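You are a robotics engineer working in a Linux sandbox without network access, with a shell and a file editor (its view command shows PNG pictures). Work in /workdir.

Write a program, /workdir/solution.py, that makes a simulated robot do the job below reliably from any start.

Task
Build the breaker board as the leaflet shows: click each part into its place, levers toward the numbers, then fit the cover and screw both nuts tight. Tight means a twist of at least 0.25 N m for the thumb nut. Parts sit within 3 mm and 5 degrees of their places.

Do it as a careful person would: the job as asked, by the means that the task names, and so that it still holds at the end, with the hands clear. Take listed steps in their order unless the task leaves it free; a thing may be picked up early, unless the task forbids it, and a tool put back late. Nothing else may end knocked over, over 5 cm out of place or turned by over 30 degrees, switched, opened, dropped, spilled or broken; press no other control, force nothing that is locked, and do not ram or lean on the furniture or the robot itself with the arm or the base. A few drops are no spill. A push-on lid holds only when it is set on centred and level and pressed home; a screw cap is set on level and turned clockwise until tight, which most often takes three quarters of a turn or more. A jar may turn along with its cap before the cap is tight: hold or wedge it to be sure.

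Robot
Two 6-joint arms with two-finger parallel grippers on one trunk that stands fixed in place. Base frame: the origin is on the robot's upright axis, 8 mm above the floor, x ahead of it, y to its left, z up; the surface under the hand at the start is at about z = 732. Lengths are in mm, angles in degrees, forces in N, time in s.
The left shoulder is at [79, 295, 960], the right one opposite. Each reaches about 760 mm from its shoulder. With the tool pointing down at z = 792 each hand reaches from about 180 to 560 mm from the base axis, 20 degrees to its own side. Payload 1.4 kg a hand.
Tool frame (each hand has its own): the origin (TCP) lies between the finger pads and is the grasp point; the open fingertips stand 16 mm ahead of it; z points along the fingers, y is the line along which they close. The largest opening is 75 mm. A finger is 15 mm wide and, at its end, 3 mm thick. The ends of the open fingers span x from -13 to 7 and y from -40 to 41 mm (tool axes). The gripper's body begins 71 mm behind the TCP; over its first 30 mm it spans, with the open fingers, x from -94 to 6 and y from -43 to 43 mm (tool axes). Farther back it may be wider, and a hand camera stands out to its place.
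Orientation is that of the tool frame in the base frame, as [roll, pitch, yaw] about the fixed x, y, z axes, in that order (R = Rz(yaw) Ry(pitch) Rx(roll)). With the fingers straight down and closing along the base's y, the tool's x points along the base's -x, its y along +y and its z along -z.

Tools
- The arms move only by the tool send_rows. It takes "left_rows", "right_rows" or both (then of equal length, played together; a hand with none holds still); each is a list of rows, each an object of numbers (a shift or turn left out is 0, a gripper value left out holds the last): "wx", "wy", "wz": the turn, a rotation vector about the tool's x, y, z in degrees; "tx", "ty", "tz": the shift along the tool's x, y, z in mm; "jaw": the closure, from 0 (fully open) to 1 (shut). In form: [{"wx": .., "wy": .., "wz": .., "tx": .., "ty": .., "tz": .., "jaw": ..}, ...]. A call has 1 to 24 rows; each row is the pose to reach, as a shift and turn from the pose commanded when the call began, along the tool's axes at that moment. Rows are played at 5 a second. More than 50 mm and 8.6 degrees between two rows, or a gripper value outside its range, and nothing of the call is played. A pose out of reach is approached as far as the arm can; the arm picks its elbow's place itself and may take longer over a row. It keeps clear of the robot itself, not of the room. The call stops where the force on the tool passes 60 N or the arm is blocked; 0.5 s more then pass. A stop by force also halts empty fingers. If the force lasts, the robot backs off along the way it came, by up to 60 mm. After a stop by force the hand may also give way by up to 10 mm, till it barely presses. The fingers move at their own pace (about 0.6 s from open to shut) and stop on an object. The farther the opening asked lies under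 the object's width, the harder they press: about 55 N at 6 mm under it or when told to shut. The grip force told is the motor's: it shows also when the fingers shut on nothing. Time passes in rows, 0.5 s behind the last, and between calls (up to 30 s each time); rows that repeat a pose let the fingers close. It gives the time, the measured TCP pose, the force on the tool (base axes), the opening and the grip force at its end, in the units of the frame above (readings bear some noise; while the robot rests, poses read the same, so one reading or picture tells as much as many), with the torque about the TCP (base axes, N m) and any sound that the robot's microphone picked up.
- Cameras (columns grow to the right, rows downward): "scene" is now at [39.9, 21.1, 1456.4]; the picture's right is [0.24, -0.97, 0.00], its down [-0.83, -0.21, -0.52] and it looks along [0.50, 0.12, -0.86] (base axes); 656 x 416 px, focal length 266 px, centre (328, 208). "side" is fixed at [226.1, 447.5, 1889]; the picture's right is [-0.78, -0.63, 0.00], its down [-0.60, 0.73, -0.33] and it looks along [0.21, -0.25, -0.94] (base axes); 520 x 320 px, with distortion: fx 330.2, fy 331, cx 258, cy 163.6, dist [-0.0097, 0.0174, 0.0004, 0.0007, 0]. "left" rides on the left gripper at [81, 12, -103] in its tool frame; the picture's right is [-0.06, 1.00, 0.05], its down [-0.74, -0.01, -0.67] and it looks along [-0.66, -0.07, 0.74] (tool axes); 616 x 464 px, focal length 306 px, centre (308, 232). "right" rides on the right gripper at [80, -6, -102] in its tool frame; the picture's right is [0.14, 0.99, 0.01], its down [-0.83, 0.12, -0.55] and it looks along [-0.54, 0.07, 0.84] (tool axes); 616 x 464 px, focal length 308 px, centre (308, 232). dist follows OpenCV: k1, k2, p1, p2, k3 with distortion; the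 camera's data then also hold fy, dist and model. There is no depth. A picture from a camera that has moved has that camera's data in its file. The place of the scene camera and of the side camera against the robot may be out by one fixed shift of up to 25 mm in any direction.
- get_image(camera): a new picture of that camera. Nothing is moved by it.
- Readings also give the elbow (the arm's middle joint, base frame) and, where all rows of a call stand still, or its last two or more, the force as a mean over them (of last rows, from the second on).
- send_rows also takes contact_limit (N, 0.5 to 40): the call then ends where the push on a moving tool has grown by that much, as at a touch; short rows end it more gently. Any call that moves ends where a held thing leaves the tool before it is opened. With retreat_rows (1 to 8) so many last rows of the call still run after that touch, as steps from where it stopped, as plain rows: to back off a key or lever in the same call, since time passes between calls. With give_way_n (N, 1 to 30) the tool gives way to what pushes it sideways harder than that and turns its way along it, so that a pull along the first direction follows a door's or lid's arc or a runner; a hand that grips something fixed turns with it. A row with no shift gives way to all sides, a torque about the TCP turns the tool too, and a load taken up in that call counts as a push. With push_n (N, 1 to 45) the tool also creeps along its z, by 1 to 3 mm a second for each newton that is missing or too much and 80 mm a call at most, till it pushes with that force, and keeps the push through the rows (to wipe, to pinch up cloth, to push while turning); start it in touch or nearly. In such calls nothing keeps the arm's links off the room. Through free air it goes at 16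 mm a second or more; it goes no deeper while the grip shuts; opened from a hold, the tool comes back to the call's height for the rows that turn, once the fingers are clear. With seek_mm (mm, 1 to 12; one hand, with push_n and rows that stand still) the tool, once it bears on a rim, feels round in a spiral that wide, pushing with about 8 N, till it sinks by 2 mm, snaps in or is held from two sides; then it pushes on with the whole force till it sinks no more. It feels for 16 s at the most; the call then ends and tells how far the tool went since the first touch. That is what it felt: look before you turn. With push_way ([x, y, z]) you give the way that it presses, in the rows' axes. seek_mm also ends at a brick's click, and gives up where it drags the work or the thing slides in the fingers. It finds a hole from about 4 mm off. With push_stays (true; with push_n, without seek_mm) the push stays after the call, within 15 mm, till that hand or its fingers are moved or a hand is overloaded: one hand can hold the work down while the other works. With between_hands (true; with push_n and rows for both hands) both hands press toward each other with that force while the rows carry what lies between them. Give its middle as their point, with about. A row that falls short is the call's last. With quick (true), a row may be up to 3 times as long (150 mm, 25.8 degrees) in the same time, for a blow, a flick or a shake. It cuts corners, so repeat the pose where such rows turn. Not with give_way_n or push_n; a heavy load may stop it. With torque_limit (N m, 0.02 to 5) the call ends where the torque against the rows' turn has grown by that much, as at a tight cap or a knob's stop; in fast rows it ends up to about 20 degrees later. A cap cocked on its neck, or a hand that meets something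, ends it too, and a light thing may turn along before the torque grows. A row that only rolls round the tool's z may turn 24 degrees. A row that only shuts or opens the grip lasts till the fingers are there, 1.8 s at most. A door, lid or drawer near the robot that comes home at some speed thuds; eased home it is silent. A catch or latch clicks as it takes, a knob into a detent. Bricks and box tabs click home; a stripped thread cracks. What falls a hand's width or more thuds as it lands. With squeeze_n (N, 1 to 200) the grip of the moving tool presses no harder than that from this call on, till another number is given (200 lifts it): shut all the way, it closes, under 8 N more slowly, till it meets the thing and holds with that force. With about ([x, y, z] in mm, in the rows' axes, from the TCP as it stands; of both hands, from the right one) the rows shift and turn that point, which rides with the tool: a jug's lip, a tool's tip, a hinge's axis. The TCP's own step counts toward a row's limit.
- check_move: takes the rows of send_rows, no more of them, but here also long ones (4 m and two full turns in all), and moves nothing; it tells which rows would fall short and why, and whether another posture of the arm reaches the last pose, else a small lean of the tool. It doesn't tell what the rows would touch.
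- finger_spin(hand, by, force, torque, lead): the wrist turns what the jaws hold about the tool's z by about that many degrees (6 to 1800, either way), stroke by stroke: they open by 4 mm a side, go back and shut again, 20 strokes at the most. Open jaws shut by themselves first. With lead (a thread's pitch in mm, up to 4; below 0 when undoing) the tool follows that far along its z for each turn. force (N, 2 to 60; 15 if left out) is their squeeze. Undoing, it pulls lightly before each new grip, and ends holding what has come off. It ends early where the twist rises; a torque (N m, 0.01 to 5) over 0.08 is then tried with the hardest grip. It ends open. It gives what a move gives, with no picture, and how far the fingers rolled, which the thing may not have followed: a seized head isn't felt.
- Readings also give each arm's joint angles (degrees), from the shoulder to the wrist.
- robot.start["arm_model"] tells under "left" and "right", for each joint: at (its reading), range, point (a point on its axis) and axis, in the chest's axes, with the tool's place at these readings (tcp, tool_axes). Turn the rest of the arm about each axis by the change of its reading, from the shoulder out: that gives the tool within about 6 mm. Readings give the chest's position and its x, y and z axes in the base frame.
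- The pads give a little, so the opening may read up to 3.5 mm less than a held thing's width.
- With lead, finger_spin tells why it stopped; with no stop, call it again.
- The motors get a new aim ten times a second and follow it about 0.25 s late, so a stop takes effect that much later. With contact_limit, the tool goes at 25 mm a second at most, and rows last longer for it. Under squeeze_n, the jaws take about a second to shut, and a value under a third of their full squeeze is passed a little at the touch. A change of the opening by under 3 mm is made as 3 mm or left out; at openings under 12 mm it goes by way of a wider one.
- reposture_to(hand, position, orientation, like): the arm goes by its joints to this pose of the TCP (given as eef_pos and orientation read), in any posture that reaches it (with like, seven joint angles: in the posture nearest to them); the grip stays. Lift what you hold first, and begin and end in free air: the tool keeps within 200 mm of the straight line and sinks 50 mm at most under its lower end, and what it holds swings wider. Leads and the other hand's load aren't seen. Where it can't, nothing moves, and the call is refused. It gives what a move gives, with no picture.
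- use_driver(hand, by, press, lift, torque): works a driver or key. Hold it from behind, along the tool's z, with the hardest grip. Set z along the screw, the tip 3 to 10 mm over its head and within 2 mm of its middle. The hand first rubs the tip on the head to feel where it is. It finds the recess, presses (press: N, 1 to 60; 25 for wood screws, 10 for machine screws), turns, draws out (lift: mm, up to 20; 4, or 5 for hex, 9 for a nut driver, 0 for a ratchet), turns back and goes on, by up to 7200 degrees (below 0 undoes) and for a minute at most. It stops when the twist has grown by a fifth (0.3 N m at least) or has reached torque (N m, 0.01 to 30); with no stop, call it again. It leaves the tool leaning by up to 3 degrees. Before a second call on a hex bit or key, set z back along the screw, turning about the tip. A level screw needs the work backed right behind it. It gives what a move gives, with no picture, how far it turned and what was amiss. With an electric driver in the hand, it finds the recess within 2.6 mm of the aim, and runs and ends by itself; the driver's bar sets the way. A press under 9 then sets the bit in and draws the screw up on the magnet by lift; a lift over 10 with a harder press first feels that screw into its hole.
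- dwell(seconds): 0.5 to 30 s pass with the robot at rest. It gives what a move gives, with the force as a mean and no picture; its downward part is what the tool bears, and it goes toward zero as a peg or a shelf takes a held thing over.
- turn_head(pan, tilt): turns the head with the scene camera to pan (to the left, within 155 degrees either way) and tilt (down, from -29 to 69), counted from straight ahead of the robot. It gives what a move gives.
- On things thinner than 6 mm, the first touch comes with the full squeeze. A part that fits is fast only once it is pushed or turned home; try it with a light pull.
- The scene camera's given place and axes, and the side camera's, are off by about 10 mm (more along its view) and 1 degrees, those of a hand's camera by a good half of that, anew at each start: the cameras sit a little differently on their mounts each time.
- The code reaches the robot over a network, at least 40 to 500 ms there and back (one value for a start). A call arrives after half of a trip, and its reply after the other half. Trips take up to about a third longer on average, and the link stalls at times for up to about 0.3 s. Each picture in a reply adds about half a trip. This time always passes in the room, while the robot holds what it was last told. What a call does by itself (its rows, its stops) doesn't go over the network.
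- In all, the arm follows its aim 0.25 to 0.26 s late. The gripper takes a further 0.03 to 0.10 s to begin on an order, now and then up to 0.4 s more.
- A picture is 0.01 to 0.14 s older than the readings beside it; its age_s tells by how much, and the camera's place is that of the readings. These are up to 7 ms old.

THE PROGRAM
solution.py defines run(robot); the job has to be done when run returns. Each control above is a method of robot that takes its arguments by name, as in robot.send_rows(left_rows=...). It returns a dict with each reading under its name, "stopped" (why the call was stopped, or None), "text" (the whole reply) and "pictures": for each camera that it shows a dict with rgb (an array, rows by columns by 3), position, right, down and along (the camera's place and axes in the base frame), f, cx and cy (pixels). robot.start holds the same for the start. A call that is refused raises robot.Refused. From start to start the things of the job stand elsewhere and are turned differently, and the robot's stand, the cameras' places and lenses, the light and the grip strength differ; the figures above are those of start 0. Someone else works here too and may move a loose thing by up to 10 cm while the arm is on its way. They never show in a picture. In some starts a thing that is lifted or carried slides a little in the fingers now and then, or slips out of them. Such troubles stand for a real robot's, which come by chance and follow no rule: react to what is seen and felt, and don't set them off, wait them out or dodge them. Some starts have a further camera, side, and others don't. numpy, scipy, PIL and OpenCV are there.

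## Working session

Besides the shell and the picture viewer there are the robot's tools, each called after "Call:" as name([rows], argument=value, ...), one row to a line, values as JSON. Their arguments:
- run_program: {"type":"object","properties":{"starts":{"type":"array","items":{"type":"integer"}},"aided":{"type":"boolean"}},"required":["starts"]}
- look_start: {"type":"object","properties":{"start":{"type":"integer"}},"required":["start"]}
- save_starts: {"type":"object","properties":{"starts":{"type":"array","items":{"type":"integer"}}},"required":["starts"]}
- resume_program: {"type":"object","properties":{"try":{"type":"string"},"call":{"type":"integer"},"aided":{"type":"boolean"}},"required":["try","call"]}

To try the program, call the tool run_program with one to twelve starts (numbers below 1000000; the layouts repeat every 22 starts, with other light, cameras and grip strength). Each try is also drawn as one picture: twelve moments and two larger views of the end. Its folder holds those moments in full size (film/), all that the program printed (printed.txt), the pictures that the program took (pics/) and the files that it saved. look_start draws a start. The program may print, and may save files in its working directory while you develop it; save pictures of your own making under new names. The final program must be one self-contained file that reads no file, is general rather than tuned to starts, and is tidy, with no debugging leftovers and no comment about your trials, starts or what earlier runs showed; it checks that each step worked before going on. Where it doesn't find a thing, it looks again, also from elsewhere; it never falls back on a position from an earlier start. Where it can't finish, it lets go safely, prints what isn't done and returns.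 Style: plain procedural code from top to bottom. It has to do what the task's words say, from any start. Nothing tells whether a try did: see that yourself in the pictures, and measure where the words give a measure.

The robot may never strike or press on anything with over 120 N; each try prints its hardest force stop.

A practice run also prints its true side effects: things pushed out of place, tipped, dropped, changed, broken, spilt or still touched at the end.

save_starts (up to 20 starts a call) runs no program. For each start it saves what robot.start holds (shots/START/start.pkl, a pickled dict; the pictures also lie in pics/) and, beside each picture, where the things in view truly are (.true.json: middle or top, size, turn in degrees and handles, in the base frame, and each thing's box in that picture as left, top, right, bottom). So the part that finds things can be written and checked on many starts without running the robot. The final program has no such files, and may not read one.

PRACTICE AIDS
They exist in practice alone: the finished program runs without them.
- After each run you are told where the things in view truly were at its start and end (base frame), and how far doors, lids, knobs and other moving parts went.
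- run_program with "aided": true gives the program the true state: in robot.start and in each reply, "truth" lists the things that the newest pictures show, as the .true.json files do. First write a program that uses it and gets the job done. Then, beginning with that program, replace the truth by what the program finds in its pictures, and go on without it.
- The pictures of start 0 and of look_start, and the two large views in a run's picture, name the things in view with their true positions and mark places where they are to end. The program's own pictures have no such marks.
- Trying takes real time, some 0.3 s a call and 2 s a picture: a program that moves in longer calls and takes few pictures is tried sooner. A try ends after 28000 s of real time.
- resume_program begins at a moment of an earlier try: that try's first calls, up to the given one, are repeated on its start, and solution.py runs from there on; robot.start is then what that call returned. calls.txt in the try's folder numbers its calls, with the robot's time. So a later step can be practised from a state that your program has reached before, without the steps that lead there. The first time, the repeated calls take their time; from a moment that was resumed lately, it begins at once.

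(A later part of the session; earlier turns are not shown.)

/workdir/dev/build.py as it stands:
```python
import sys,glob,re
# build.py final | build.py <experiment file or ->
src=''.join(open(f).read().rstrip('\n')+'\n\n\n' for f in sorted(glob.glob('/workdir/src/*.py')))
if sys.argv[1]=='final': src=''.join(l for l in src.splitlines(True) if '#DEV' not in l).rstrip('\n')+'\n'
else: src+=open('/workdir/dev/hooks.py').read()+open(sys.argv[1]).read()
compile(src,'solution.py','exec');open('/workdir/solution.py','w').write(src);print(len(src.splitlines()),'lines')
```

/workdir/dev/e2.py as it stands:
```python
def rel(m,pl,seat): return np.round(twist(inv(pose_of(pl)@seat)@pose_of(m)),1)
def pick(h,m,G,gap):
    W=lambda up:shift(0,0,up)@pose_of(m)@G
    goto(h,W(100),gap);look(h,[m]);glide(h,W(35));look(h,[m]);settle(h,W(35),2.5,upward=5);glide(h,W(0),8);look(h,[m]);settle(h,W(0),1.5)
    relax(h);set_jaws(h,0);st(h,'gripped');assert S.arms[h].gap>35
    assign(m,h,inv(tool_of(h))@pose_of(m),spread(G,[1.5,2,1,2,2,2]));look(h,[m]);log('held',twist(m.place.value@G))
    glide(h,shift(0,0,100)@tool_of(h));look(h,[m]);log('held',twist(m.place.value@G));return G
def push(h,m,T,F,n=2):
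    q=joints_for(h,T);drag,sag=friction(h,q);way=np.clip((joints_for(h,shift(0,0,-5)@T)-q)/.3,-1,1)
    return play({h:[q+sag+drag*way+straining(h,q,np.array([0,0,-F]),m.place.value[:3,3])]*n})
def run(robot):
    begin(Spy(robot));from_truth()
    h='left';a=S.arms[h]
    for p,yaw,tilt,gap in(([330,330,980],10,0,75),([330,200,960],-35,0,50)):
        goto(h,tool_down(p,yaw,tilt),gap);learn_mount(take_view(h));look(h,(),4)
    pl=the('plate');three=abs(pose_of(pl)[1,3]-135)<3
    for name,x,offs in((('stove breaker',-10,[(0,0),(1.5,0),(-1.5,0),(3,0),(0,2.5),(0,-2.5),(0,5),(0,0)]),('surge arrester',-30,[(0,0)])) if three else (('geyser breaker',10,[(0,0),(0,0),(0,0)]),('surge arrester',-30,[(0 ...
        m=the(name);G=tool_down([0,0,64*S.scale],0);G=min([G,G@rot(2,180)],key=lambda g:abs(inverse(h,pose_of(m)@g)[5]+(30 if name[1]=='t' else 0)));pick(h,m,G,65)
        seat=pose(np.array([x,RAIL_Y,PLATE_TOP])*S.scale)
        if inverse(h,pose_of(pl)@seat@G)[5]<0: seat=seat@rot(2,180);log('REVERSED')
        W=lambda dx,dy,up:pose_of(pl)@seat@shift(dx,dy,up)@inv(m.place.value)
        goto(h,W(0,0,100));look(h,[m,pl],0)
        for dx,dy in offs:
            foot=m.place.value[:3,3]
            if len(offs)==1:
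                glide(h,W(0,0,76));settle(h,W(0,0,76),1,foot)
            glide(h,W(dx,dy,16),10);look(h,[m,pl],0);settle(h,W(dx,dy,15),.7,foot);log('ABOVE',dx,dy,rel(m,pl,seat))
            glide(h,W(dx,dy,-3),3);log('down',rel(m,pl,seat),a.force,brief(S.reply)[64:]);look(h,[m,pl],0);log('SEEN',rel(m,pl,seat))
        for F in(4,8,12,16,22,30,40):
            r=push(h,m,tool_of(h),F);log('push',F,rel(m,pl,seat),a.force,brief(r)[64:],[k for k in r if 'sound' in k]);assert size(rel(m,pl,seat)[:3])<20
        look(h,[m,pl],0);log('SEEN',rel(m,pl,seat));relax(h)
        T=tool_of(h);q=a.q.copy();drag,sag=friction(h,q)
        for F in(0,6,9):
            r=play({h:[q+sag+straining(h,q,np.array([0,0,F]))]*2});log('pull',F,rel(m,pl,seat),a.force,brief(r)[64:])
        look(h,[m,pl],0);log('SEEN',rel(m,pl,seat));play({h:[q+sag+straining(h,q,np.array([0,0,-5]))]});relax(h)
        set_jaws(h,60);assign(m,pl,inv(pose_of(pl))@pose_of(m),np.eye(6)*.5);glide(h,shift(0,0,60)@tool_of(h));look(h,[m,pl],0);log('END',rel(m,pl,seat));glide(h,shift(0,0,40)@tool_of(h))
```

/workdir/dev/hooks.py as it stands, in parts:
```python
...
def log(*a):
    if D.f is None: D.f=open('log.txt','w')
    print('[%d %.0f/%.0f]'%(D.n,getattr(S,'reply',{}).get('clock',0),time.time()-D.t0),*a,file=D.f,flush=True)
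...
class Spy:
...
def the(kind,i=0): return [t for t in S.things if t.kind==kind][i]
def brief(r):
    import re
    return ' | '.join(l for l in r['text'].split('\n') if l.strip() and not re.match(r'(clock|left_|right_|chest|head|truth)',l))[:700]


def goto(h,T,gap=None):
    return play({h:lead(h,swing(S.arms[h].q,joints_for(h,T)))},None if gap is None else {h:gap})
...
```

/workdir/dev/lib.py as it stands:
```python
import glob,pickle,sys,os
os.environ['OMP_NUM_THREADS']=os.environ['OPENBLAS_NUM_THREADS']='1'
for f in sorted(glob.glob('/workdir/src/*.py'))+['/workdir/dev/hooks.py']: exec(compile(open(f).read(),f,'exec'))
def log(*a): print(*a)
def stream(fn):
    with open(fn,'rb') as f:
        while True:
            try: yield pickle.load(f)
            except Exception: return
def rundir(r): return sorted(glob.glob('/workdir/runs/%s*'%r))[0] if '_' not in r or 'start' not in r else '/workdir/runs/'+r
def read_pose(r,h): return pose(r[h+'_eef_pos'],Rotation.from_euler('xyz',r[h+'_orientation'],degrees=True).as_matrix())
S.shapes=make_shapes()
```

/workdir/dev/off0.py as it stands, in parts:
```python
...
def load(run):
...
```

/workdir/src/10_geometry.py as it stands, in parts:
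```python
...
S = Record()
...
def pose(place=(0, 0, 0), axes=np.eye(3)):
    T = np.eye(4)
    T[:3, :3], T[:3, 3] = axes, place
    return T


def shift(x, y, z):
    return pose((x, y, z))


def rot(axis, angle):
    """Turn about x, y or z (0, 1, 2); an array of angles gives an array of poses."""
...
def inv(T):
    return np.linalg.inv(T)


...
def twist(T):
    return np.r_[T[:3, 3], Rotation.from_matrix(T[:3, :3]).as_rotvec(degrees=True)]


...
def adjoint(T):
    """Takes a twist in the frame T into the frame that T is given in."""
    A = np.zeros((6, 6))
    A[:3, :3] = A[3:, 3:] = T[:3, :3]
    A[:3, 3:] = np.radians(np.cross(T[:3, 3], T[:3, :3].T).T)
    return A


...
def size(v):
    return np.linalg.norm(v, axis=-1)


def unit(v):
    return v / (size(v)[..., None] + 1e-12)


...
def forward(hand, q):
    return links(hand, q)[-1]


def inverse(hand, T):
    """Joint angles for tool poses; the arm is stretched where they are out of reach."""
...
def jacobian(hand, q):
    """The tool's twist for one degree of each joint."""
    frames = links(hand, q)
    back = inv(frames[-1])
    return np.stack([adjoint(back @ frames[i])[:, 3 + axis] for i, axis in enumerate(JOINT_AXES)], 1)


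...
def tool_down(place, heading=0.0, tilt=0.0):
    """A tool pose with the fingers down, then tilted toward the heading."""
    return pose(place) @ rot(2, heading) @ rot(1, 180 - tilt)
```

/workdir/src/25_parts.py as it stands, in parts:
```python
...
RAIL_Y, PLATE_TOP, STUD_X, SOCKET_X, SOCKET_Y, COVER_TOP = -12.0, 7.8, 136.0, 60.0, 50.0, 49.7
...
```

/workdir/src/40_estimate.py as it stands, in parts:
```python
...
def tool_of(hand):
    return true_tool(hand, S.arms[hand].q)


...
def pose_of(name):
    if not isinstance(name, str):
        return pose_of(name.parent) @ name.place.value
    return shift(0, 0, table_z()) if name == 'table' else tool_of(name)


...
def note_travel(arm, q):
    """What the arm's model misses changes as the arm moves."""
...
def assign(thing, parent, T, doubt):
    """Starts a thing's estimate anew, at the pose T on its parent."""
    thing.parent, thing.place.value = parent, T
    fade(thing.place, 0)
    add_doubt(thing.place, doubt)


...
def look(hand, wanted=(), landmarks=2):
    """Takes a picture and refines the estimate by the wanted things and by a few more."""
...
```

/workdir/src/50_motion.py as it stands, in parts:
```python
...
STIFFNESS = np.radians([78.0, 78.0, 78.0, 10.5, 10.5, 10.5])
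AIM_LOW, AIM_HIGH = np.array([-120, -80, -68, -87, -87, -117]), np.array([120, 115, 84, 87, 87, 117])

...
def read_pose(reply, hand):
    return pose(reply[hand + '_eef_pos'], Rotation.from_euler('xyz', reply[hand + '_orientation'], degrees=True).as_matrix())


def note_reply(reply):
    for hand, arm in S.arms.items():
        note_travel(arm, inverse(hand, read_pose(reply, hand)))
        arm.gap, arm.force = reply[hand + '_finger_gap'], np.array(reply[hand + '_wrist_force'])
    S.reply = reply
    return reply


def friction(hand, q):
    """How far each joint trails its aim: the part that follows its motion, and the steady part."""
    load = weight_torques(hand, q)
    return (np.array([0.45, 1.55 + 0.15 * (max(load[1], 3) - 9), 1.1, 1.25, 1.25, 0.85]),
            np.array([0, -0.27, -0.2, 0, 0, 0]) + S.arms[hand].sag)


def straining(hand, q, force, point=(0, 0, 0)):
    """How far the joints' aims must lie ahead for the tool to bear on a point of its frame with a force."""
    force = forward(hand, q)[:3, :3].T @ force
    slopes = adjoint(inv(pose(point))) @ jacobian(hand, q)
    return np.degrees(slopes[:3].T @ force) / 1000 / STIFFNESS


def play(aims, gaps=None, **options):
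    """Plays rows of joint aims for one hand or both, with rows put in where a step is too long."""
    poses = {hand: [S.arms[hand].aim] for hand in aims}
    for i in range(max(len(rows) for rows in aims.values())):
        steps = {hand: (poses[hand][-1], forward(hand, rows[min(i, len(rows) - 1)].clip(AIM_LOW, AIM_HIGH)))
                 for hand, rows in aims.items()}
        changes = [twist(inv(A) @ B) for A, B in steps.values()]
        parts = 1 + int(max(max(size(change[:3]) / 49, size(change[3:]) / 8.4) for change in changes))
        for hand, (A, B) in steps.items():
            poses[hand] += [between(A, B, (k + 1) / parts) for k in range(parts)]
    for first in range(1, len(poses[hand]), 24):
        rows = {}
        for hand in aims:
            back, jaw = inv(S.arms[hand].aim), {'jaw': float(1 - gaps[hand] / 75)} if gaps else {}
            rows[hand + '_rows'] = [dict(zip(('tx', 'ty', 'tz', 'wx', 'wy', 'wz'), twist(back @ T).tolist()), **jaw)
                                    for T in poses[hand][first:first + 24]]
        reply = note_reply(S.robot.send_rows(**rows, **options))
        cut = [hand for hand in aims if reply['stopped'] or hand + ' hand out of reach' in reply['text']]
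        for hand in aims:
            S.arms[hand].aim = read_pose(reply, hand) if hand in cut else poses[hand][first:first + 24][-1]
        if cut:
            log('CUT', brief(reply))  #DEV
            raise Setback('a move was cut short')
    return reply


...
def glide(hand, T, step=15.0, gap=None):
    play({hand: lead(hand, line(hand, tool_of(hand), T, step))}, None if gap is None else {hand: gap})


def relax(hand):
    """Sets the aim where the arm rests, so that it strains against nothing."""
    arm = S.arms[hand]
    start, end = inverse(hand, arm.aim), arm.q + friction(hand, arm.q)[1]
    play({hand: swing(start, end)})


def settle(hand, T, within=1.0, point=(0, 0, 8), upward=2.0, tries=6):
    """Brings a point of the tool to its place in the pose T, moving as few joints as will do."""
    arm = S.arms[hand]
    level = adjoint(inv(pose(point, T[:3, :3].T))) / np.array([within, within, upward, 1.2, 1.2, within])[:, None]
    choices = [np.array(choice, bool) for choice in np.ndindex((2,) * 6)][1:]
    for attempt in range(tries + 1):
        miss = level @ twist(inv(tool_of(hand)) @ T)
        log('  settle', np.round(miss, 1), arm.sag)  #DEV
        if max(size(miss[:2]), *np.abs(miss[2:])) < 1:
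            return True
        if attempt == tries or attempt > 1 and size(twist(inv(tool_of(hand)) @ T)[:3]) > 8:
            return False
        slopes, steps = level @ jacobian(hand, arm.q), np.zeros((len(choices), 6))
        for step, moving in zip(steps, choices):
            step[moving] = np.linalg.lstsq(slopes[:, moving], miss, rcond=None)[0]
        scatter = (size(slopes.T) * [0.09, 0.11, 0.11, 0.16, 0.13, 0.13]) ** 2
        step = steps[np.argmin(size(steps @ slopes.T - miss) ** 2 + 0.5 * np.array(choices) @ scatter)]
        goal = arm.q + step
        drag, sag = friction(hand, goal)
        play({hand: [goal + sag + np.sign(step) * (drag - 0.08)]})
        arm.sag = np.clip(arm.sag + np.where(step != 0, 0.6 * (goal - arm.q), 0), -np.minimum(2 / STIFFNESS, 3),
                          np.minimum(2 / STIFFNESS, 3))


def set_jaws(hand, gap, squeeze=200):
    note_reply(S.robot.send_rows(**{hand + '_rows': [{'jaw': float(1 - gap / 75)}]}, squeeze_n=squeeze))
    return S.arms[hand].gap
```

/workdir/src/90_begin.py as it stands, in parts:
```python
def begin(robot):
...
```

Call:
run_program(starts=[25,8], aided=true)

```text
start 25: the program ran to its end; ended at 233 s after 206 calls; force stops 0; side effects: none; picture: runs/010_start25/film.png
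truly, at the start (base frame, mm): breaker board back plate middle [514.0, 135.0, 780.0], turned -68.0 degrees; breaker board cover middle [465.0, 485.0, 779.0], turned -94.0 degrees; main switch middle [496.0, -396.0, 764.0], turned 41.0 degrees; earth leakage unit middle [191.0, 490.0, 764.0], turned -83.0 degrees; surge arrester middle [302.0, 327.0, 781.0], turned -100.0 degrees; stove circuit breaker middle [311.0, 366.0, 781.0], turned 88.0 degrees; geyser circuit breaker middle [470.0, -192.0, 781.0], turned -108.0 degrees; plug circuit breaker middle [574.0, -337.0, 781.0], turned 76.0 degrees; plug circuit breaker middle [514.0, -92.0, 781.0], turned 104.0 degrees; light circuit breaker middle [378.0, -318.0, 781.0], turned -133.0 degrees; light circuit breaker middle [569.0, -154.0, 781.0], turned 96.0 degrees; blanking module middle [325.0, 501.0, 754.0], turned 50.0 degrees; neutral bar middle [279.0, 205.0, 751.0], turned -120.0 degrees; earth bar middle [285.0, -170.0, 751.0], turned 148.0 degrees; thumb nut middle [567.0, -217.0, 752.0], turned 8.0 degrees; thumb nut middle [316.0, 37.0, 752.0], turned 81.0 degrees
truly, at the end (base frame, mm): breaker board back plate middle [514.0, 135.0, 780.0], turned -68.0 degrees; breaker board cover middle [465.0, 485.0, 779.0], turned -94.0 degrees; main switch middle [496.0, -396.0, 764.0], turned 41.0 degrees; earth leakage unit middle [191.0, 490.0, 764.0], turned -83.0 degrees; surge arrester middle [302.0, 327.0, 781.0], turned -100.0 degrees; stove circuit breaker middle [311.0, 366.0, 781.0], turned 88.0 degrees; geyser circuit breaker middle [470.0, -192.0, 781.0], turned -108.0 degrees; plug circuit breaker middle [574.0, -337.0, 781.0], turned 76.0 degrees; plug circuit breaker middle [514.0, -92.0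, 781.0], turned 104.0 degrees; light circuit breaker middle [378.0, -318.0, 781.0], turned -133.0 degrees; light circuit breaker middle [569.0, -154.0, 781.0], turned 96.0 degrees; blanking module middle [325.0, 501.0, 754.0], turned 50.0 degrees; neutral bar middle [279.0, 205.0, 751.0], turned -120.0 degrees; earth bar middle [285.0, -170.0, 751.0], turned 148.0 degrees; thumb nut middle [567.0, -217.0, 752.0], turned 8.0 degrees; thumb nut middle [316.0, 37.0, 752.0], turned 81.0 degrees

start 8: the program ran to its end; ended at 210 s after 206 calls; force stops 0; side effects: none; picture: runs/010_start8/film.png
truly, at the start (base frame, mm): breaker board back plate middle [523.0, -26.0, 783.0], turned -93.0 degrees; breaker board cover middle [577.0, 348.0, 781.0], turned -83.0 degrees; main switch middle [296.0, 295.0, 767.0], turned -150.0 degrees; earth leakage unit middle [744.0, -253.0, 767.0], turned 94.0 degrees; surge arrester middle [346.0, -299.0, 784.0], turned -69.0 degrees; stove circuit breaker middle [421.0, 360.0, 784.0], turned 69.0 degrees; geyser circuit breaker middle [374.0, 238.0, 784.0], turned 97.0 degrees; plug circuit breaker middle [553.0, -257.0, 784.0], turned -104.0 degrees; plug circuit breaker middle [445.0, -327.0, 784.0], turned -100.0 degrees; light circuit breaker middle [687.0, -337.0, 784.0], turned 104.0 degrees; light circuit breaker middle [520.0, -207.0, 784.0], turned 76.0 degrees; blanking module middle [294.0, 396.0, 758.0], turned -101.0 degrees; neutral bar middle [309.0, 158.0, 755.0], turned -9.0 degrees; earth bar middle [341.0, -95.0, 755.0], turned -4.0 degrees; thumb nut middle [375.0, -177.0, 756.0], turned -17.0 degrees; thumb nut middle [421.0, 6.0, 756.0], turned 31.0 degrees
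truly, at the end (base frame, mm): breaker board back plate middle [523.0, -26.0, 783.0], turned -93.0 degrees; breaker board cover middle [577.0, 348.0, 781.0], turned -83.0 degrees; main switch middle [296.0, 295.0, 767.0], turned -150.0 degrees; earth leakage unit middle [744.0, -253.0, 767.0], turned 94.0 degrees; surge arrester middle [346.0, -299.0, 784.0], turned -69.0 degrees; stove circuit breaker middle [421.0, 360.0, 784.0], turned 69.0 degrees; geyser circuit breaker middle [374.0, 238.0, 784.0], turned 97.0 degrees; plug circuit breaker middle [553.0, -257.0, 784.0], turned -104.0 degrees; plug circuit breaker middle [445.0, -327.0, 784.0], turned -100.0 degrees; light circuit breaker middle [687.0, -337.0, 784.0], turned 104.0 degrees; light circuit breaker middle [520.0, -207.0, 784.0], turned 76.0 degrees; blanking module middle [294.0, 396.0, 758.0], turned -101.0 degrees; neutral bar middle [309.0, 158.0, 755.0], turned -9.0 degrees; earth bar middle [341.0, -95.0, 755.0], turned -4.0 degrees; thumb nut middle [375.0, -177.0, 756.0], turned -17.0 degrees; thumb nut middle [421.0, 6.0, 756.0], turned 31.0 degrees
```

```bash
cd /workdir && cat > /tmp/a.py <<'E'
exec(open('/workdir/dev/lib.py').read())
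for r in sorted(glob.glob('runs/010*')):
    O=pickle.load(open(r+'/out.pkl','rb'));print(r,O[0]['qs'][0],O[24]['qs'][0],min(o['m'] for o in O))
    for i in range(0,len(O),4):
        G=O[i:i+4];j=G[0]['j'];s=np.array([1,-1,1,-1])
        e=np.array([[q[j]-o['goal'][j] for q in o['qs']] for o in G])*s[:,None]
        d=np.array([twist(inv(forward('left',o['qs'][-1]))@o['tool']) for o in G]);J=jacobian('left',G[0]['qs'][0])[:,j];w=np.array([1,1,1,5,5,5])
        dd=np.diff(d,axis=0)*s[1:,None];bl=dd@(J*w*w)/(J@(J*w*w))
        print(G[0]['tilt'],j,'over',e[:,2],'creep',np.diff(e).mean(0),'true-read',bl,'rest',size((dd-bl[:,None]*J)[:,:3]))
E
python3 /tmp/a.py
```

```text
runs/010_start25 [-24.43  48.86 -22.93  67.31  -0.48  54.25] [-17.92  37.53  -6.5   52.44 -16.38  59.35] 0.8332929798443979
0 0 over [-0.22  0.46  0.08  0.14] creep [0.11 0.  ] true-read [-0.29 -0.23 -0.27] rest [0.62 0.69 0.36]
0 1 over [0.4  0.51 0.61 0.42] creep [0.19 0.02] true-read [-0.02 -0.02 -0.04] rest [0.51 0.56 0.63]
0 2 over [ 0.52  0.36 -0.53  0.32] creep [-0.02  0.  ] true-read [-0.04 -0.14 -0.15] rest [1.01 0.92 0.54]
0 3 over [ 0.46 -0.75  0.36 -0.17] creep [0.5 0. ] true-read [-0.31 -0.35 -0.31] rest [0.54 0.43 0.11]
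0 4 over [0.18 0.1  0.1  0.32] creep [0.69 0.  ] true-read [-0.27 -0.31 -0.31] rest [0.93 0.68 0.52]
0 5 over [ 0.08  0.24 -0.05 -0.  ] creep [0.61 0.  ] true-read [-0.18 -0.2  -0.17] rest [0.76 0.62 0.37]
18 0 over [0.05 0.39 0.11 0.19] creep [0.03 0.  ] true-read [-0.24 -0.24 -0.28] rest [0.28 0.54 0.38]
18 1 over [-0.03  0.36  0.55  0.17] creep [0.25 0.  ] true-read [-0.11 -0.07 -0.08] rest [0.61 0.91 0.33]
18 2 over [ 0.68 -0.15  0.39  0.46] creep [-0.03  0.  ] true-read [-0.05 -0.09 -0.1 ] rest [0.47 0.44 0.5 ]
18 3 over [ 0.2  -0.43  0.06  0.12] creep [0.6 0. ] true-read [-0.15 -0.11 -0.07] rest [0.92 0.65 0.42]
18 4 over [0.23 0.1  0.08 0.02] creep [0.43 0.  ] true-read [-0.26 -0.28 -0.36] rest [0.4  0.44 0.47]
18 5 over [-0.2  -0.11 -0.06 -0.09] creep [0.52 0.  ] true-read [-0.18 -0.23 -0.18] rest [0.48 0.68 0.22]
runs/010_start8 [-40.16  79.41 -71.12  87.77   1.57  40.92] [-34.72  58.71 -45.97  65.52 -11.24  43.51] 0.7112303059216878
0 0 over [-0.06 -0.01  0.66 -0.07] creep [0.15 0.  ] true-read [-0.31 -0.15 -0.21] rest [0.29 1.51 0.8 ]
0 1 over [ 0.93  1.48 -0.11 -1.98] creep [-0.11  0.  ] true-read [-0.24 -0.21 -0.14] rest [2.41 0.65 1.26]
0 2 over [ 0.74  1.44  2.48 -1.53] creep [0.3 0. ] true-read [ 0.34  0.15 -0.29] rest [1.6  1.16 0.74]
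0 3 over [-2.42 -1.03 -2.47  0.23] creep [0.12 0.  ] true-read [-0.49 -0.2   0.12] rest [0.58 0.66 0.27]
0 4 over [ 0.23 -0.39  0.29  0.17] creep [0.64 0.  ] true-read [-0.46 -0.52 -0.41] rest [0.79 2.07 1.92]
0 5 over [-0.09  0.12 -0.13  0.23] creep [0.47 0.  ] true-read [-0.05 -0.01 -0.09] rest [0.92 0.4  1.05]
18 0 over [ 0.48  0.23  0.61 -0.1 ] creep [0.12 0.  ] true-read [-0.15 -0.02 -0.15] rest [0.47 0.27 0.25]
18 1 over [ 1.01 -0.04  0.6  -0.29] creep [0.04 0.  ] true-read [-0.07 -0.1  -0.15] rest [1.29 0.64 0.43]
18 2 over [-1.04  2.46 -0.79  0.42] creep [0.1 0. ] true-read [-0.11 -0.13 -0.19] rest [0.72 0.87 0.63]
18 3 over [ 0.85 -0.53  0.55 -0.12] creep [0.85 0.  ] true-read [-0.09 -0.05 -0.09] rest [0.74 0.33 0.26]
18 4 over [-0.11 -0.13  0.19 -0.12] creep [0.47 0.  ] true-read [-0.29 -0.35 -0.33] rest [0.14 0.3  0.32]
18 5 over [ 0.12 -0.04  0.04 -0.02] creep [0.58 0.  ] true-read [-0.18 -0.13 -0.13] rest [0.35 0.31 0.35]
```

```bash
cd /workdir && cat > dev/e3.py <<'E'
def run(robot):
    begin(Spy(robot))
    h='left';a=S.arms[h];R=S.robot
    goto(h,tool_down([520,300,900],0,0));note_reply(R.dwell(seconds=1));relax(h);note_reply(R.dwell(seconds=1));relax(h)
    def series(tag,calls,n=8):
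        out=[]
        for i in range(n):
            for rows in calls: R.send_rows(left_rows=rows)
            r=R.dwell(seconds=2);out.append(np.r_[r['left_wrist_force'],r['left_eef_pos']])
        out=np.array(out);log(tag,'Fx',out[:,0],'sd',out.std(0))
    series('dwell',[],5)
    series('zero',[[dict(tz=0)]],6)
    series('tiny',[[dict(tz=.02)]])
    series('0.5',[[dict(tz=.5)],[dict(tz=-.5)]])
    series('2',[[dict(tz=2)],[dict(tz=-2)]])
    series('6',[[dict(tz=6)],[dict(tz=-6)]])
    series('6 then zero',[[dict(tz=6)],[dict(tz=-6)],[dict(tz=0)]])
    series('6 and back',[[dict(tz=6),dict(tz=0)]])
    series('6 rep',[[dict(tz=6)],[dict(tz=-6)]*3])
    series('x steps .3',[[dict(tx=.3)]])
E
python3 dev/build.py dev/e3.py
```

```text
1006 lines
```

Call:
run_program(starts=[25], aided=true)

```text
start 25: the program ran to its end; ended at 358 s after 198 calls; force stops 0; side effects: none; picture: runs/011_start25/film.png
truly, at the start (base frame, mm): breaker board back plate middle [514.0, 135.0, 780.0], turned -68.0 degrees; breaker board cover middle [465.0, 485.0, 779.0], turned -94.0 degrees; main switch middle [496.0, -396.0, 764.0], turned 41.0 degrees; earth leakage unit middle [191.0, 490.0, 764.0], turned -83.0 degrees; surge arrester middle [302.0, 327.0, 781.0], turned -100.0 degrees; stove circuit breaker middle [311.0, 366.0, 781.0], turned 88.0 degrees; geyser circuit breaker middle [470.0, -192.0, 781.0], turned -108.0 degrees; plug circuit breaker middle [574.0, -337.0, 781.0], turned 76.0 degrees; plug circuit breaker middle [514.0, -92.0, 781.0], turned 104.0 degrees; light circuit breaker middle [378.0, -318.0, 781.0], turned -133.0 degrees; light circuit breaker middle [569.0, -154.0, 781.0], turned 96.0 degrees; blanking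 module middle [325.0, 501.0, 754.0], turned 50.0 degrees; neutral bar middle [279.0, 205.0, 751.0], turned -120.0 degrees; earth bar middle [285.0, -170.0, 751.0], turned 148.0 degrees; thumb nut middle [567.0, -217.0, 752.0], turned 8.0 degrees; thumb nut middle [316.0, 37.0, 752.0], turned 81.0 degrees
truly, at the end (base frame, mm): breaker board back plate middle [514.0, 135.0, 780.0], turned -68.0 degrees; breaker board cover middle [465.0, 485.0, 779.0], turned -94.0 degrees; main switch middle [496.0, -396.0, 764.0], turned 41.0 degrees; earth leakage unit middle [191.0, 490.0, 764.0], turned -83.0 degrees; surge arrester middle [302.0, 327.0, 781.0], turned -100.0 degrees; stove circuit breaker middle [311.0, 366.0, 781.0], turned 88.0 degrees; geyser circuit breaker middle [470.0, -192.0, 781.0], turned -108.0 degrees; plug circuit breaker middle [574.0, -337.0, 781.0], turned 76.0 degrees; plug circuit breaker middle [514.0, -92.0, 781.0], turned 104.0 degrees; light circuit breaker middle [378.0, -318.0, 781.0], turned -133.0 degrees; light circuit breaker middle [569.0, -154.0, 781.0], turned 96.0 degrees; blanking module middle [325.0, 501.0, 754.0], turned 50.0 degrees; neutral bar middle [279.0, 205.0, 751.0], turned -120.0 degrees; earth bar middle [285.0, -170.0, 751.0], turned 148.0 degrees; thumb nut middle [567.0, -217.0, 752.0], turned 8.0 degrees; thumb nut middle [316.0, 37.0, 752.0], turned 81.0 degrees
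```

```bash
cd /workdir && cat runs/011*/log.txt
```

```text
[10 10/16] dwell Fx [4.3 4.8 3.7 3.6 4.3] sd [0.44 0.6  0.65 0.   0.   0.  ]
[22 10/31] zero Fx [3.7 5.3 4.5 4.5 3.6 4.6] sd [0.58 0.45 0.54 0.04 0.   0.  ]
[38 10/52] tiny Fx [3.8 4.1 4.5 4.1 4.5 4.  4.3 4.2] sd [0.23 0.36 0.33 0.   0.   0.  ]
[62 10/79] 0.5 Fx [7.1 7.2 6.9 6.5 0.2 9.5 6.8 4.7] sd [2.55 0.24 0.85 1.74 0.18 2.46]
[86 10/105] 2 Fx [-4.8 -4.4 -3.1 -2.7 -4.6  0.7  6.4 -3.6] sd [3.58 0.45 0.89 0.68 0.23 0.83]
[110 10/133] 6 Fx [-4.8 -3.6 -0.7  0.5 -3.8 -4.  -4.6 -5. ] sd [1.9  0.57 0.51 1.44 0.22 2.16]
[142 10/167] 6 then zero Fx [-4.8 -4.5 -3.6 -1.4 -3.7 -4.4 -4.1 -2.3] sd [1.1  0.4  0.81 1.64 0.14 1.88]
[158 10/189] 6 and back Fx [-1.2 -1.9 -0.4 -4.4  3.5 -4.4  0.3 -2.5] sd [2.43 0.46 0.84 2.02 0.12 2.37]
[182 10/219] 6 rep Fx [-4.5  0.1 -2.3 -4.8 -3.6 -2.4 -4.  -3.5] sd [1.48 0.4  0.73 1.93 0.22 3.43]
[198 10/240] x steps .3 Fx [-3.3 -1.9 -1.9  8.4  7.4 10.9  9.2  9.7] sd [5.65 0.52 0.65 2.48 0.13 1.55]
```

```bash
cd /workdir
python3 - <<'E'
s=open('/workdir/src/50_motion.py').read()
s=s.replace('''AIM_LOW, AIM_HIGH =''','''BACKLASH = np.array([0.11, 0, 0, 0.1, 0.17, 0.08])
AIM_LOW, AIM_HIGH =''',1)
s=s.replace('''        note_travel(arm, inverse(hand, read_pose(reply, hand)))
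''','''        q = inverse(hand, read_pose(reply, hand))
        note_travel(arm, np.clip(arm.q, q - BACKLASH, q + BACKLASH))
''')
s=s.replace("[0.45, 1.55 + 0.15 * (max(load[1], 3) - 9), 1.1, 1.25, 1.25, 0.85]","[0.4, 1.25 + 0.13 * (max(load[1], 3) - 9), 0.9, 1.25, 1.3, 0.9]")
s=s.replace('''def play(aims, gaps=None, **options):
    """Plays rows of joint aims for one hand or both, with rows put in where a step is too long."""
    poses = {hand: [S.arms[hand].aim] for hand in aims}
    for i in range(max(len(rows) for rows in aims.values())):''','''def play(aims, gaps=None, rest=2, **options):
    """Plays rows of joint aims for one hand or both, then some rows of rest; long steps are divided."""
    poses = {hand: [S.arms[hand].aim] for hand in aims}
    for i in range(max(len(rows) for rows in aims.values()) + rest):''')
i=s.index('def settle');j=s.index('def set_jaws')
s=s[:i]+'''def settle(hand, T, within=1.0, point=(0, 0, 8), upward=2.0, turning=1.0, drop=0.0, tries=6):
    """Brings a point of the tool to its place in the pose T, moving as few joints as will do. With a drop
    it stops that much higher, where the shoulder alone will bring it down. Gives the number of moves."""
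    arm = S.arms[hand]
    level = adjoint(inv(pose(point, T[:3, :3].T)))
    if drop:
        arc = level @ jacobian(hand, arm.q)[:, 1]
        level[:2] -= np.outer(arc[:2] / arc[2], level[2])
    level /= np.array([within, within, upward, 1.3, 1.3, turning])[:, None]
    choices = np.array(list(np.ndindex((2,) * 6))[1:], bool)
    for attempt in range(tries):
        miss = level @ twist(inv(tool_of(hand)) @ T) + [0, 0, drop / upward, 0, 0, 0]
        log('  settle', np.round(miss, 1), arm.sag)  #DEV
        if max(size(miss[:2]), *np.abs(miss[2:])) < 1:
            return attempt
        slopes, steps = level @ jacobian(hand, arm.q), np.zeros(choices.shape)
        for step, moving in zip(steps, choices):
            step[moving] = np.linalg.lstsq(slopes[:, moving], miss, rcond=None)[0]
        scatter = (size(slopes.T) * size(inv(jacobian(hand, arm.q)) * [1.2, 1.2, 1.2, 0.1, 0.1, 0.1])) ** 2
        step = steps[np.argmin(size(steps @ slopes.T - miss) ** 2 + 0.1 * choices @ scatter)]
        goal = arm.q + step
        drag, sag = friction(hand, goal)
        play({hand: [goal + sag + np.sign(step) * (drag - 0.05)]})
        log('  stepped', step, goal - arm.q)  #DEV
        arm.sag = np.clip(arm.sag + np.where(step != 0, 0.3 * np.clip(goal - arm.q, -1.5, 1.5), 0), -SAG_MOST, SAG_MOST)
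    return tries


def bear_down(hand, depth, point, aside=None):
    """Lowers the tool by the shoulder alone, while the wrist may draw it aside."""
    arm = S.arms[hand]
    slopes = adjoint(inv(pose(point, tool_of(hand)[:3, :3].T))) @ jacobian(hand, arm.q)
    drag, sag = friction(hand, arm.q)
    down = np.eye(6)[1] * (drag[1] - depth / slopes[2, 1])
    if aside is None:
        aims = np.linspace(np.eye(6)[1] * drag[1], down, 2 + int(depth / 4))[1:]
    else:
        step = np.r_[0, 0, 0, np.linalg.solve(slopes[[0, 1, 5], 3:], aside)]
        step += drag * np.clip(2.5 * step / np.abs(step).max(), -1, 1)
        aims = np.linspace(down + 0.3 * step, down + step, 8)
    play({hand: list(arm.q + sag + aims)})


'''+s[j:]
s=s.replace("AIM_LOW, AIM_HIGH =","SAG_MOST = np.array([0.4, 1.5, 1.5, 3.0, 3.0, 1.0])\nAIM_LOW, AIM_HIGH =",1)
open('/workdir/src/50_motion.py','w').write(s)
s=open('/workdir/dev/e2.py').read()
s=s[:s.index("    pl=the('plate')")]+'''    pl=the('plate');three=abs(pose_of(pl)[0,3]-514)<2
    m=the('stove breaker') if three else max([t for t in S.things if t.kind=='plug breaker'],key=lambda t:pose_of(t)[1,3]);x=-10 if three else 30
    G=tool_down([0,0,64*S.scale],0);G=min([G,G@rot(2,180)],key=lambda g:abs(inverse(h,pose_of(m)@g)[5]+(30 if three else -20)));pick(h,m,G,65)
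    seat=pose(np.array([x,RAIL_Y,PLATE_TOP])*S.scale)
    if inverse(h,pose_of(pl)@seat@G)[5]<0: seat=seat@rot(2,180);log('REVERSED')
    W=lambda dx,dy,up:pose_of(pl)@seat@shift(dx,dy,up)@inv(m.place.value)
    goto(h,W(0,0,100));look(h,[m,pl],0)
    for trial in range(8):
        foot=m.place.value[:3,3]
        glide(h,W(4,0,45),10);glide(h,W(4,0,17),10);n=[]
        for k in range(4):
            look(h,[m,pl],0);n.append(settle(h,W(0,0,9.5),.7,foot,2.5,.6,7))
            if n[-1]==0: break
        log('ABOVE',n,rel(m,pl,seat))
        bear_down(h,rel(m,pl,seat)[2]-4,foot);look(h,[m,pl],0);log('  down',rel(m,pl,seat),a.force)
        for k in range(3):
            e=rel(m,pl,seat)
            if e[2]<5.7: break
            w=-(pose_of(pl)@seat)[:2,:2]@e[:2];w=w+unit(w)*(4+2*k)
            bear_down(h,4,foot,np.r_[w,-e[5]]);look(h,[m,pl],0);log('  slid',rel(m,pl,seat),a.force)
        push(h,m,tool_of(h),4);look(h,[m,pl],0);log('  pushed',rel(m,pl,seat),a.force,brief(S.reply)[64:])
        if 'snap' in S.reply['text'] or trial==7: break
        glide(h,shift(0,0,25)@tool_of(h))
    q=a.q.copy();drag,sag=friction(h,q)
    for F in(8,12,16,20,25,30,36):
        r=play({h:[q+sag+np.eye(6)[1]*drag+straining(h,q,np.array([0,0,-F]),foot)]},rest=0);log(F,a.force,brief(r)[64:])
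        if 'snap' in r['text']: break
    play({h:[q+sag]});play({h:[q+sag+straining(h,q,np.array([0,0,3]),foot)]});look(h,[m,pl],0);log('SEEN',rel(m,pl,seat));relax(h)
    set_jaws(h,60);assign(m,pl,inv(pose_of(pl))@pose_of(m),np.eye(6)*.5)
    for k in range(3): glide(h,shift(0,0,40)@tool_of(h)@rot(2,-25*k));look(h,[m,pl],0);log('END',rel(m,pl,seat))
'''
open('/workdir/dev/e2.py','w').write(s)
E
python3 dev/build.py dev/e2.py; grep -A16 'start 4 ' /tmp/all.txt | grep 'plate\|plug'
```

```text
1053 lines
   breaker board back plate   [519, 139, 778] [287, 143, 68] -67 0 [744, 812] 
   plug circuit breaker       [441, 318, 779] [17, 77, 70] 108 0 [744, 814] 
   plug circuit breaker       [560, -181, 779] [17, 77, 70] -66 0 [744, 814] 
```

Call:
run_program(starts=[25,4], aided=true)

```text
start 25: the program ran to its end; ended at 291 s after 205 calls; force stops 0; side effects: none; picture: runs/012_start25/film.png
truly, at the start (base frame, mm): breaker board back plate middle [514.0, 135.0, 780.0], turned -68.0 degrees; breaker board cover middle [465.0, 485.0, 779.0], turned -94.0 degrees; main switch middle [496.0, -396.0, 764.0], turned 41.0 degrees; earth leakage unit middle [191.0, 490.0, 764.0], turned -83.0 degrees; surge arrester middle [302.0, 327.0, 781.0], turned -100.0 degrees; stove circuit breaker middle [311.0, 366.0, 781.0], turned 88.0 degrees; geyser circuit breaker middle [470.0, -192.0, 781.0], turned -108.0 degrees; plug circuit breaker middle [574.0, -337.0, 781.0], turned 76.0 degrees; plug circuit breaker middle [514.0, -92.0, 781.0], turned 104.0 degrees; light circuit breaker middle [378.0, -318.0, 781.0], turned -133.0 degrees; light circuit breaker middle [569.0, -154.0, 781.0], turned 96.0 degrees; blanking module middle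 [325.0, 501.0, 754.0], turned 50.0 degrees; neutral bar middle [279.0, 205.0, 751.0], turned -120.0 degrees; earth bar middle [285.0, -170.0, 751.0], turned 148.0 degrees; thumb nut middle [567.0, -217.0, 752.0], turned 8.0 degrees; thumb nut middle [316.0, 37.0, 752.0], turned 81.0 degrees
truly, at the end (base frame, mm): breaker board back plate middle [514.0, 135.0, 780.0], turned -68.0 degrees; breaker board cover middle [465.0, 485.0, 779.0], turned -94.0 degrees; main switch middle [496.0, -396.0, 764.0], turned 41.0 degrees; earth leakage unit middle [191.0, 490.0, 764.0], turned -83.0 degrees; surge arrester middle [302.0, 327.0, 781.0], turned -100.0 degrees; stove circuit breaker middle [478.0, 178.0, 770.0], turned 112.0 degrees; geyser circuit breaker middle [470.0, -192.0, 781.0], turned -108.0 degrees; plug circuit breaker middle [574.0, -337.0, 781.0], turned 76.0 degrees; plug circuit breaker middle [514.0, -92.0, 781.0], turned 104.0 degrees; light circuit breaker middle [378.0, -318.0, 781.0], turned -133.0 degrees; light circuit breaker middle [569.0, -154.0, 781.0], turned 96.0 degrees; blanking module middle [325.0, 501.0, 754.0], turned 50.0 degrees; neutral bar middle [279.0, 205.0, 751.0], turned -120.0 degrees; earth bar middle [285.0, -170.0, 751.0], turned 148.0 degrees; thumb nut middle [567.0, -217.0, 752.0], turned 8.0 degrees; thumb nut middle [316.0, 37.0, 752.0], turned 81.0 degrees

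start 4: the program crashed; ended at 195 s after 135 calls; force stops 1, the hardest at 60 N; side effects: nb plugs1 is still touched; picture: runs/012_start4/film.png
truly, at the start (base frame, mm): breaker board back plate middle [519.0, 139.0, 778.0], turned -67.0 degrees; breaker board cover middle [619.0, 536.0, 776.0], turned -140.0 degrees; main switch middle [669.0, -117.0, 762.0], turned 125.0 degrees; earth leakage unit middle [374.0, 548.0, 762.0], turned -74.0 degrees; surge arrester middle [710.0, -307.0, 779.0], turned -70.0 degrees; stove circuit breaker middle [635.0, -236.0, 779.0], turned -82.0 degrees; geyser circuit breaker middle [546.0, -55.0, 779.0], turned -80.0 degrees; plug circuit breaker middle [441.0, 318.0, 779.0], turned 108.0 degrees; plug circuit breaker middle [560.0, -181.0, 779.0], turned -66.0 degrees; light circuit breaker middle [316.0, 339.0, 779.0], turned 113.0 degrees; light circuit breaker middle [384.0, -289.0, 779.0], turned -106.0 degrees; blanking module middle [396.0, 406.0, 752.0], turned -108.0 degrees; neutral bar middle [354.0, 102.0, 750.0], turned -99.0 degrees; earth bar middle [416.0, -51.0, 750.0], turned -144.0 degrees; thumb nut middle [492.0, -219.0, 751.0], turned 37.0 degrees; thumb nut middle [371.0, 38.0, 751.0], turned 3.0 degrees
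truly, at the end (base frame, mm): breaker board back plate middle [517.0, 140.0, 778.0], turned -68.0 degrees; breaker board cover middle [619.0, 536.0, 776.0], turned -140.0 degrees; main switch middle [669.0, -117.0, 762.0], turned 125.0 degrees; earth leakage unit middle [374.0, 548.0, 762.0], turned -74.0 degrees; surge arrester middle [710.0, -307.0, 779.0], turned -70.0 degrees; stove circuit breaker middle [635.0, -236.0, 779.0], turned -82.0 degrees; geyser circuit breaker middle [546.0, -55.0, 779.0], turned -80.0 degrees; plug circuit breaker middle [506.0, 116.0, 797.0], turned 112.0 degrees; plug circuit breaker middle [560.0, -181.0, 779.0], turned -66.0 degrees; light circuit breaker middle [316.0, 339.0, 779.0], turned 113.0 degrees; light circuit breaker middle [384.0, -289.0, 779.0], turned -106.0 degrees; blanking module middle [396.0, 406.0, 752.0], turned -108.0 degrees; neutral bar middle [354.0, 102.0, 750.0], turned -99.0 degrees; earth bar middle [416.0, -51.0, 750.0], turned -144.0 degrees; thumb nut middle [492.0, -219.0, 751.0], turned 37.0 degrees; thumb nut middle [371.0, 38.0, 751.0], turned 3.0 degrees
Traceback (most recent call last):
  File "solution.py", line 1033, in run
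    glide(h,W(4,0,45),10);glide(h,W(4,0,17),10);n=[]
    ~~~~~^^^^^^^^^^^^^^^^
  File "solution.py", line 888, in glide
    play({hand: lead(hand, line(hand, tool_of(hand), T, step))}, None if gap is None else {hand: gap})
    ~~~~^^^^^^^^^^^^^^^^^^^^^^^^^^^^^^^^^^^^^^^^^^^^^^^^^^^^^^^^^^^^^^^^^^^^^^^^^^^^^^^^^^^^^^^^^^^^^^
  File "solution.py", line 861, in play
    raise Setback('a move was cut short')
<run_path>.Setback: a move was cut short
```

```bash
cd /workdir && for r in runs/012*; do echo $r; grep -c 'fit.* OK' $r/log.txt; grep -v 'fit.* OK\|settle\|stepped\|None$' $r/log.txt | cut -d']' -f2- | cut -c1-200 | tr -s ' ' | head -70; done
```

```text
runs/012_start25
130
 fit 2 neutral bar no m0.43 n89 s0.0 [ 0.3 0. -0. -0. -0.2 0. ]
 fit 5 plate no m0.10 n17 s0.0 [ 0.1 0.6 0.5 0.1 -0.1 0. ]
 held [ 1.32 -0.05 0.67 -0.23 -0.02 -0.03]
 held [ 1.22 -0.05 0.65 -0.43 0.57 -0.13]
 ABOVE [6, 4, 1, 0] [ 1.8 1.8 15.8 0.9 -0.5 -0.4]
 down [-0.2 -1.2 4.9 0.1 0.2 -0.4] [-5.4 2.3 1.3]
 pushed [ 0.4 -0. 1.7 0.4 0. -0.4] [ 2.2 -1.8 5.8] 
 ABOVE [4, 3, 0] [ 1.1 1.1 14.7 -0.3 0. -0.1]
 down [-1.9 -1.8 11.2 -0.9 0.6 -0.1] [-3.8 1.5 2.2]
 slid [ 2.7 2.9 10.8 0.1 -0.3 -0.1] [-3. 1.2 3.1]
 slid [-1. -1.1 10.7 -0.8 0.5 -0.2] [-9.3 3.7 0. ]
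 slid [ 0.7 -0.3 6. -0.6 0.3 -0.1] [-7.2 2.7 1.1]
 pushed [ 0.6 -0.2 1.5 -0.6 0.2 -0.2] [ 7.5 -3.8 6.6] 
 ABOVE [6, 2, 0] [ 2.3 2.4 17.6 0.8 -0.2 -0.1]
 down [-0.3 -0.9 5.3 -0.3 0.7 -0.1] [-6.6 3.4 0.9]
 pushed [ 0.5 -0. 1.8 -0.2 0.7 -0.1] [-1.2 -0.2 4.2] 
 ABOVE [3, 3, 0] [ 2.2 1.8 15.3 0.4 0.2 0.3]
 down [ 0. -1. 5.4 -0.4 0.9 0.2] [-7.3 3.6 0.5]
 pushed [ 0.6 -0.2 1.6 -0.3 0.8 0.2] [-1.7 0.1 3.6] 
 ABOVE [6, 6, 1, 5] [ 2.5 2. 18.1 -0.1 -0.7 -0.2]
 down [-0.2 -1.5 5.9 -1.2 0.2 -0.2] [-9.4 3.5 1.2]
 slid [ 0.3 0.4 1.9 -0.7 0.2 -0.2] [-3.2 1.1 2. ]
 pushed [ 0.1 0.3 1.5 -0.7 0.2 -0.2] [ 3.6 -1.8 7.1] 
 ABOVE [4, 1, 0] [ 2.2 2.2 16.9 0. -0.4 0.1]
 down [-0. -0.3 7.6 -0.7 0.3 0.1] [-3.1 1.2 1.8]
 slid [ 0.1 0.5 2. -0.6 0.5 0.1] [-4. 1.4 2.2]
 pushed [ 0.2 0.4 1.5 -0.7 0.5 0.1] [ 7.7 -2.1 7.4] 
 ABOVE [6, 2, 1, 0] [ 2.4 2.1 16.3 0.3 -0.1 0.3]
 down [-0.6 -1.1 4.9 -0.7 0.9 0.2] [-8. 3. 1.9]
 pushed [ 0.2 -0.2 1.5 -0.5 0.7 0.2] [ 3.7 -2.5 6. ] 
 ABOVE [4, 0] [ 2.2 2. 16. 0.3 0. 0.5]
 down [-0.8 -0.8 11. -0.3 0.7 0.5] [-3.6 2. 2.4]
 slid [-0.6 -0.4 11.1 -0.2 0.6 0.4] [-9.4 3.2 2.2]
 slid [ 1.1 1.5 10.8 0.1 0.3 0.4] [-8.8 2.5 1.2]
 slid [-0.6 -3.2 9.4 -1. 0.7 0.4] [-6.7 2.9 -0.5]
 pushed [ 0.1 -3. 7. -0.8 0.5 0.4] [ 0.7 -0.9 4.3] 
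 8 [-4.1 1.2 8. ] 
 12 [-1.1 -0.5 12.5] 
 16 [-5.5 1.6 16.5] 
 20 [-0.8 -1.4 20. ] 
 25 [-2.2 0.3 27.7] 
 30 [-4.6 1.2 28.7] 
 36 [-7.2 2.5 35.5] 
 SEEN [ 3.7 1.5 15.2 0.4 -0.1 0. ]
 fit 62 stove breaker no m0.10 n194 s0.5 [-0.7 -0.3 0.5 -0.5 0.2 -0. ]
 END [ 3.7 1.5 15.1 0.4 -0.1 0. ]
 fit 63 stove breaker no m0.10 n194 s0.5 [ 0.2 -0.7 -0.1 -0.6 -0. 0.3]
 END [ 3.7 1.5 15.1 0.4 -0.1 0. ]
 fit 64 stove breaker no m0.07 n132 s1.2 [ 1.2 -1.8 0.2 0. -0.4 0.3]
 END [ 3.7 1.5 15.1 0.4 -0.1 0. ]
runs/012_start4
67
 held [-0.1 -0.34 1.04 -0.18 0.13 -0.13]
 held [-0.05 -0.31 1.01 -0.19 0.1 -0.19]
 REVERSED
 ABOVE [6, 6, 6, 6] [ 0.9 0.8 7.8 -1.4 0.7 0.2]
 down [-2.2 -0.2 11.1 -1.8 1.2 0.1] [ 7.1 -3.8 6.6]
 slid [ 0.6 0.2 2.5 -1.4 0.1 0.1] [-3.4 1.2 -0.5]
 pushed [-0.2 -0.3 2. -1.7 0.4 0.1] [ 5.6 -2.2 1.9] 
 ABOVE [6, 6, 6, 6] [-4.5 -4. 22.2 -1.6 2.1 0. ]
 down [-0.1 0.1 1.5 -0.3 0.5 0. ] [-9.4 4.2 0.2]
 pushed [-0.1 0.1 1.7 -0.4 0.7 0.1] [10.2 -5.9 2.7] 
 ABOVE [6, 6, 6, 6] [-0. -2.3 13. -2.8 1.3 0.5]
 down [ 1.4 -2.7 11.5 -2.6 1. 0.7] [-0.9 0.8 6.4]
 slid [ 0.3 5.5 6.2 -0.4 1.3 0.1] [-11.5 5.4 -1.4]
 slid [ 0.2 -0.4 1.8 -1.6 1. 0.1] [ 3.7 -2.2 2. ]
 pushed [ 0.2 -0.3 1.5 -1.6 1. 0.1] [10.7 -6.8 7.7] 
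 CUT left joints allow a turn about the tool's z of: [70.0, -10.0] | stops so far: 1, the hardest at 60 N | stopped in row 3 (left hand): the force on the tool passed its limit at 60 N (the readings a
```

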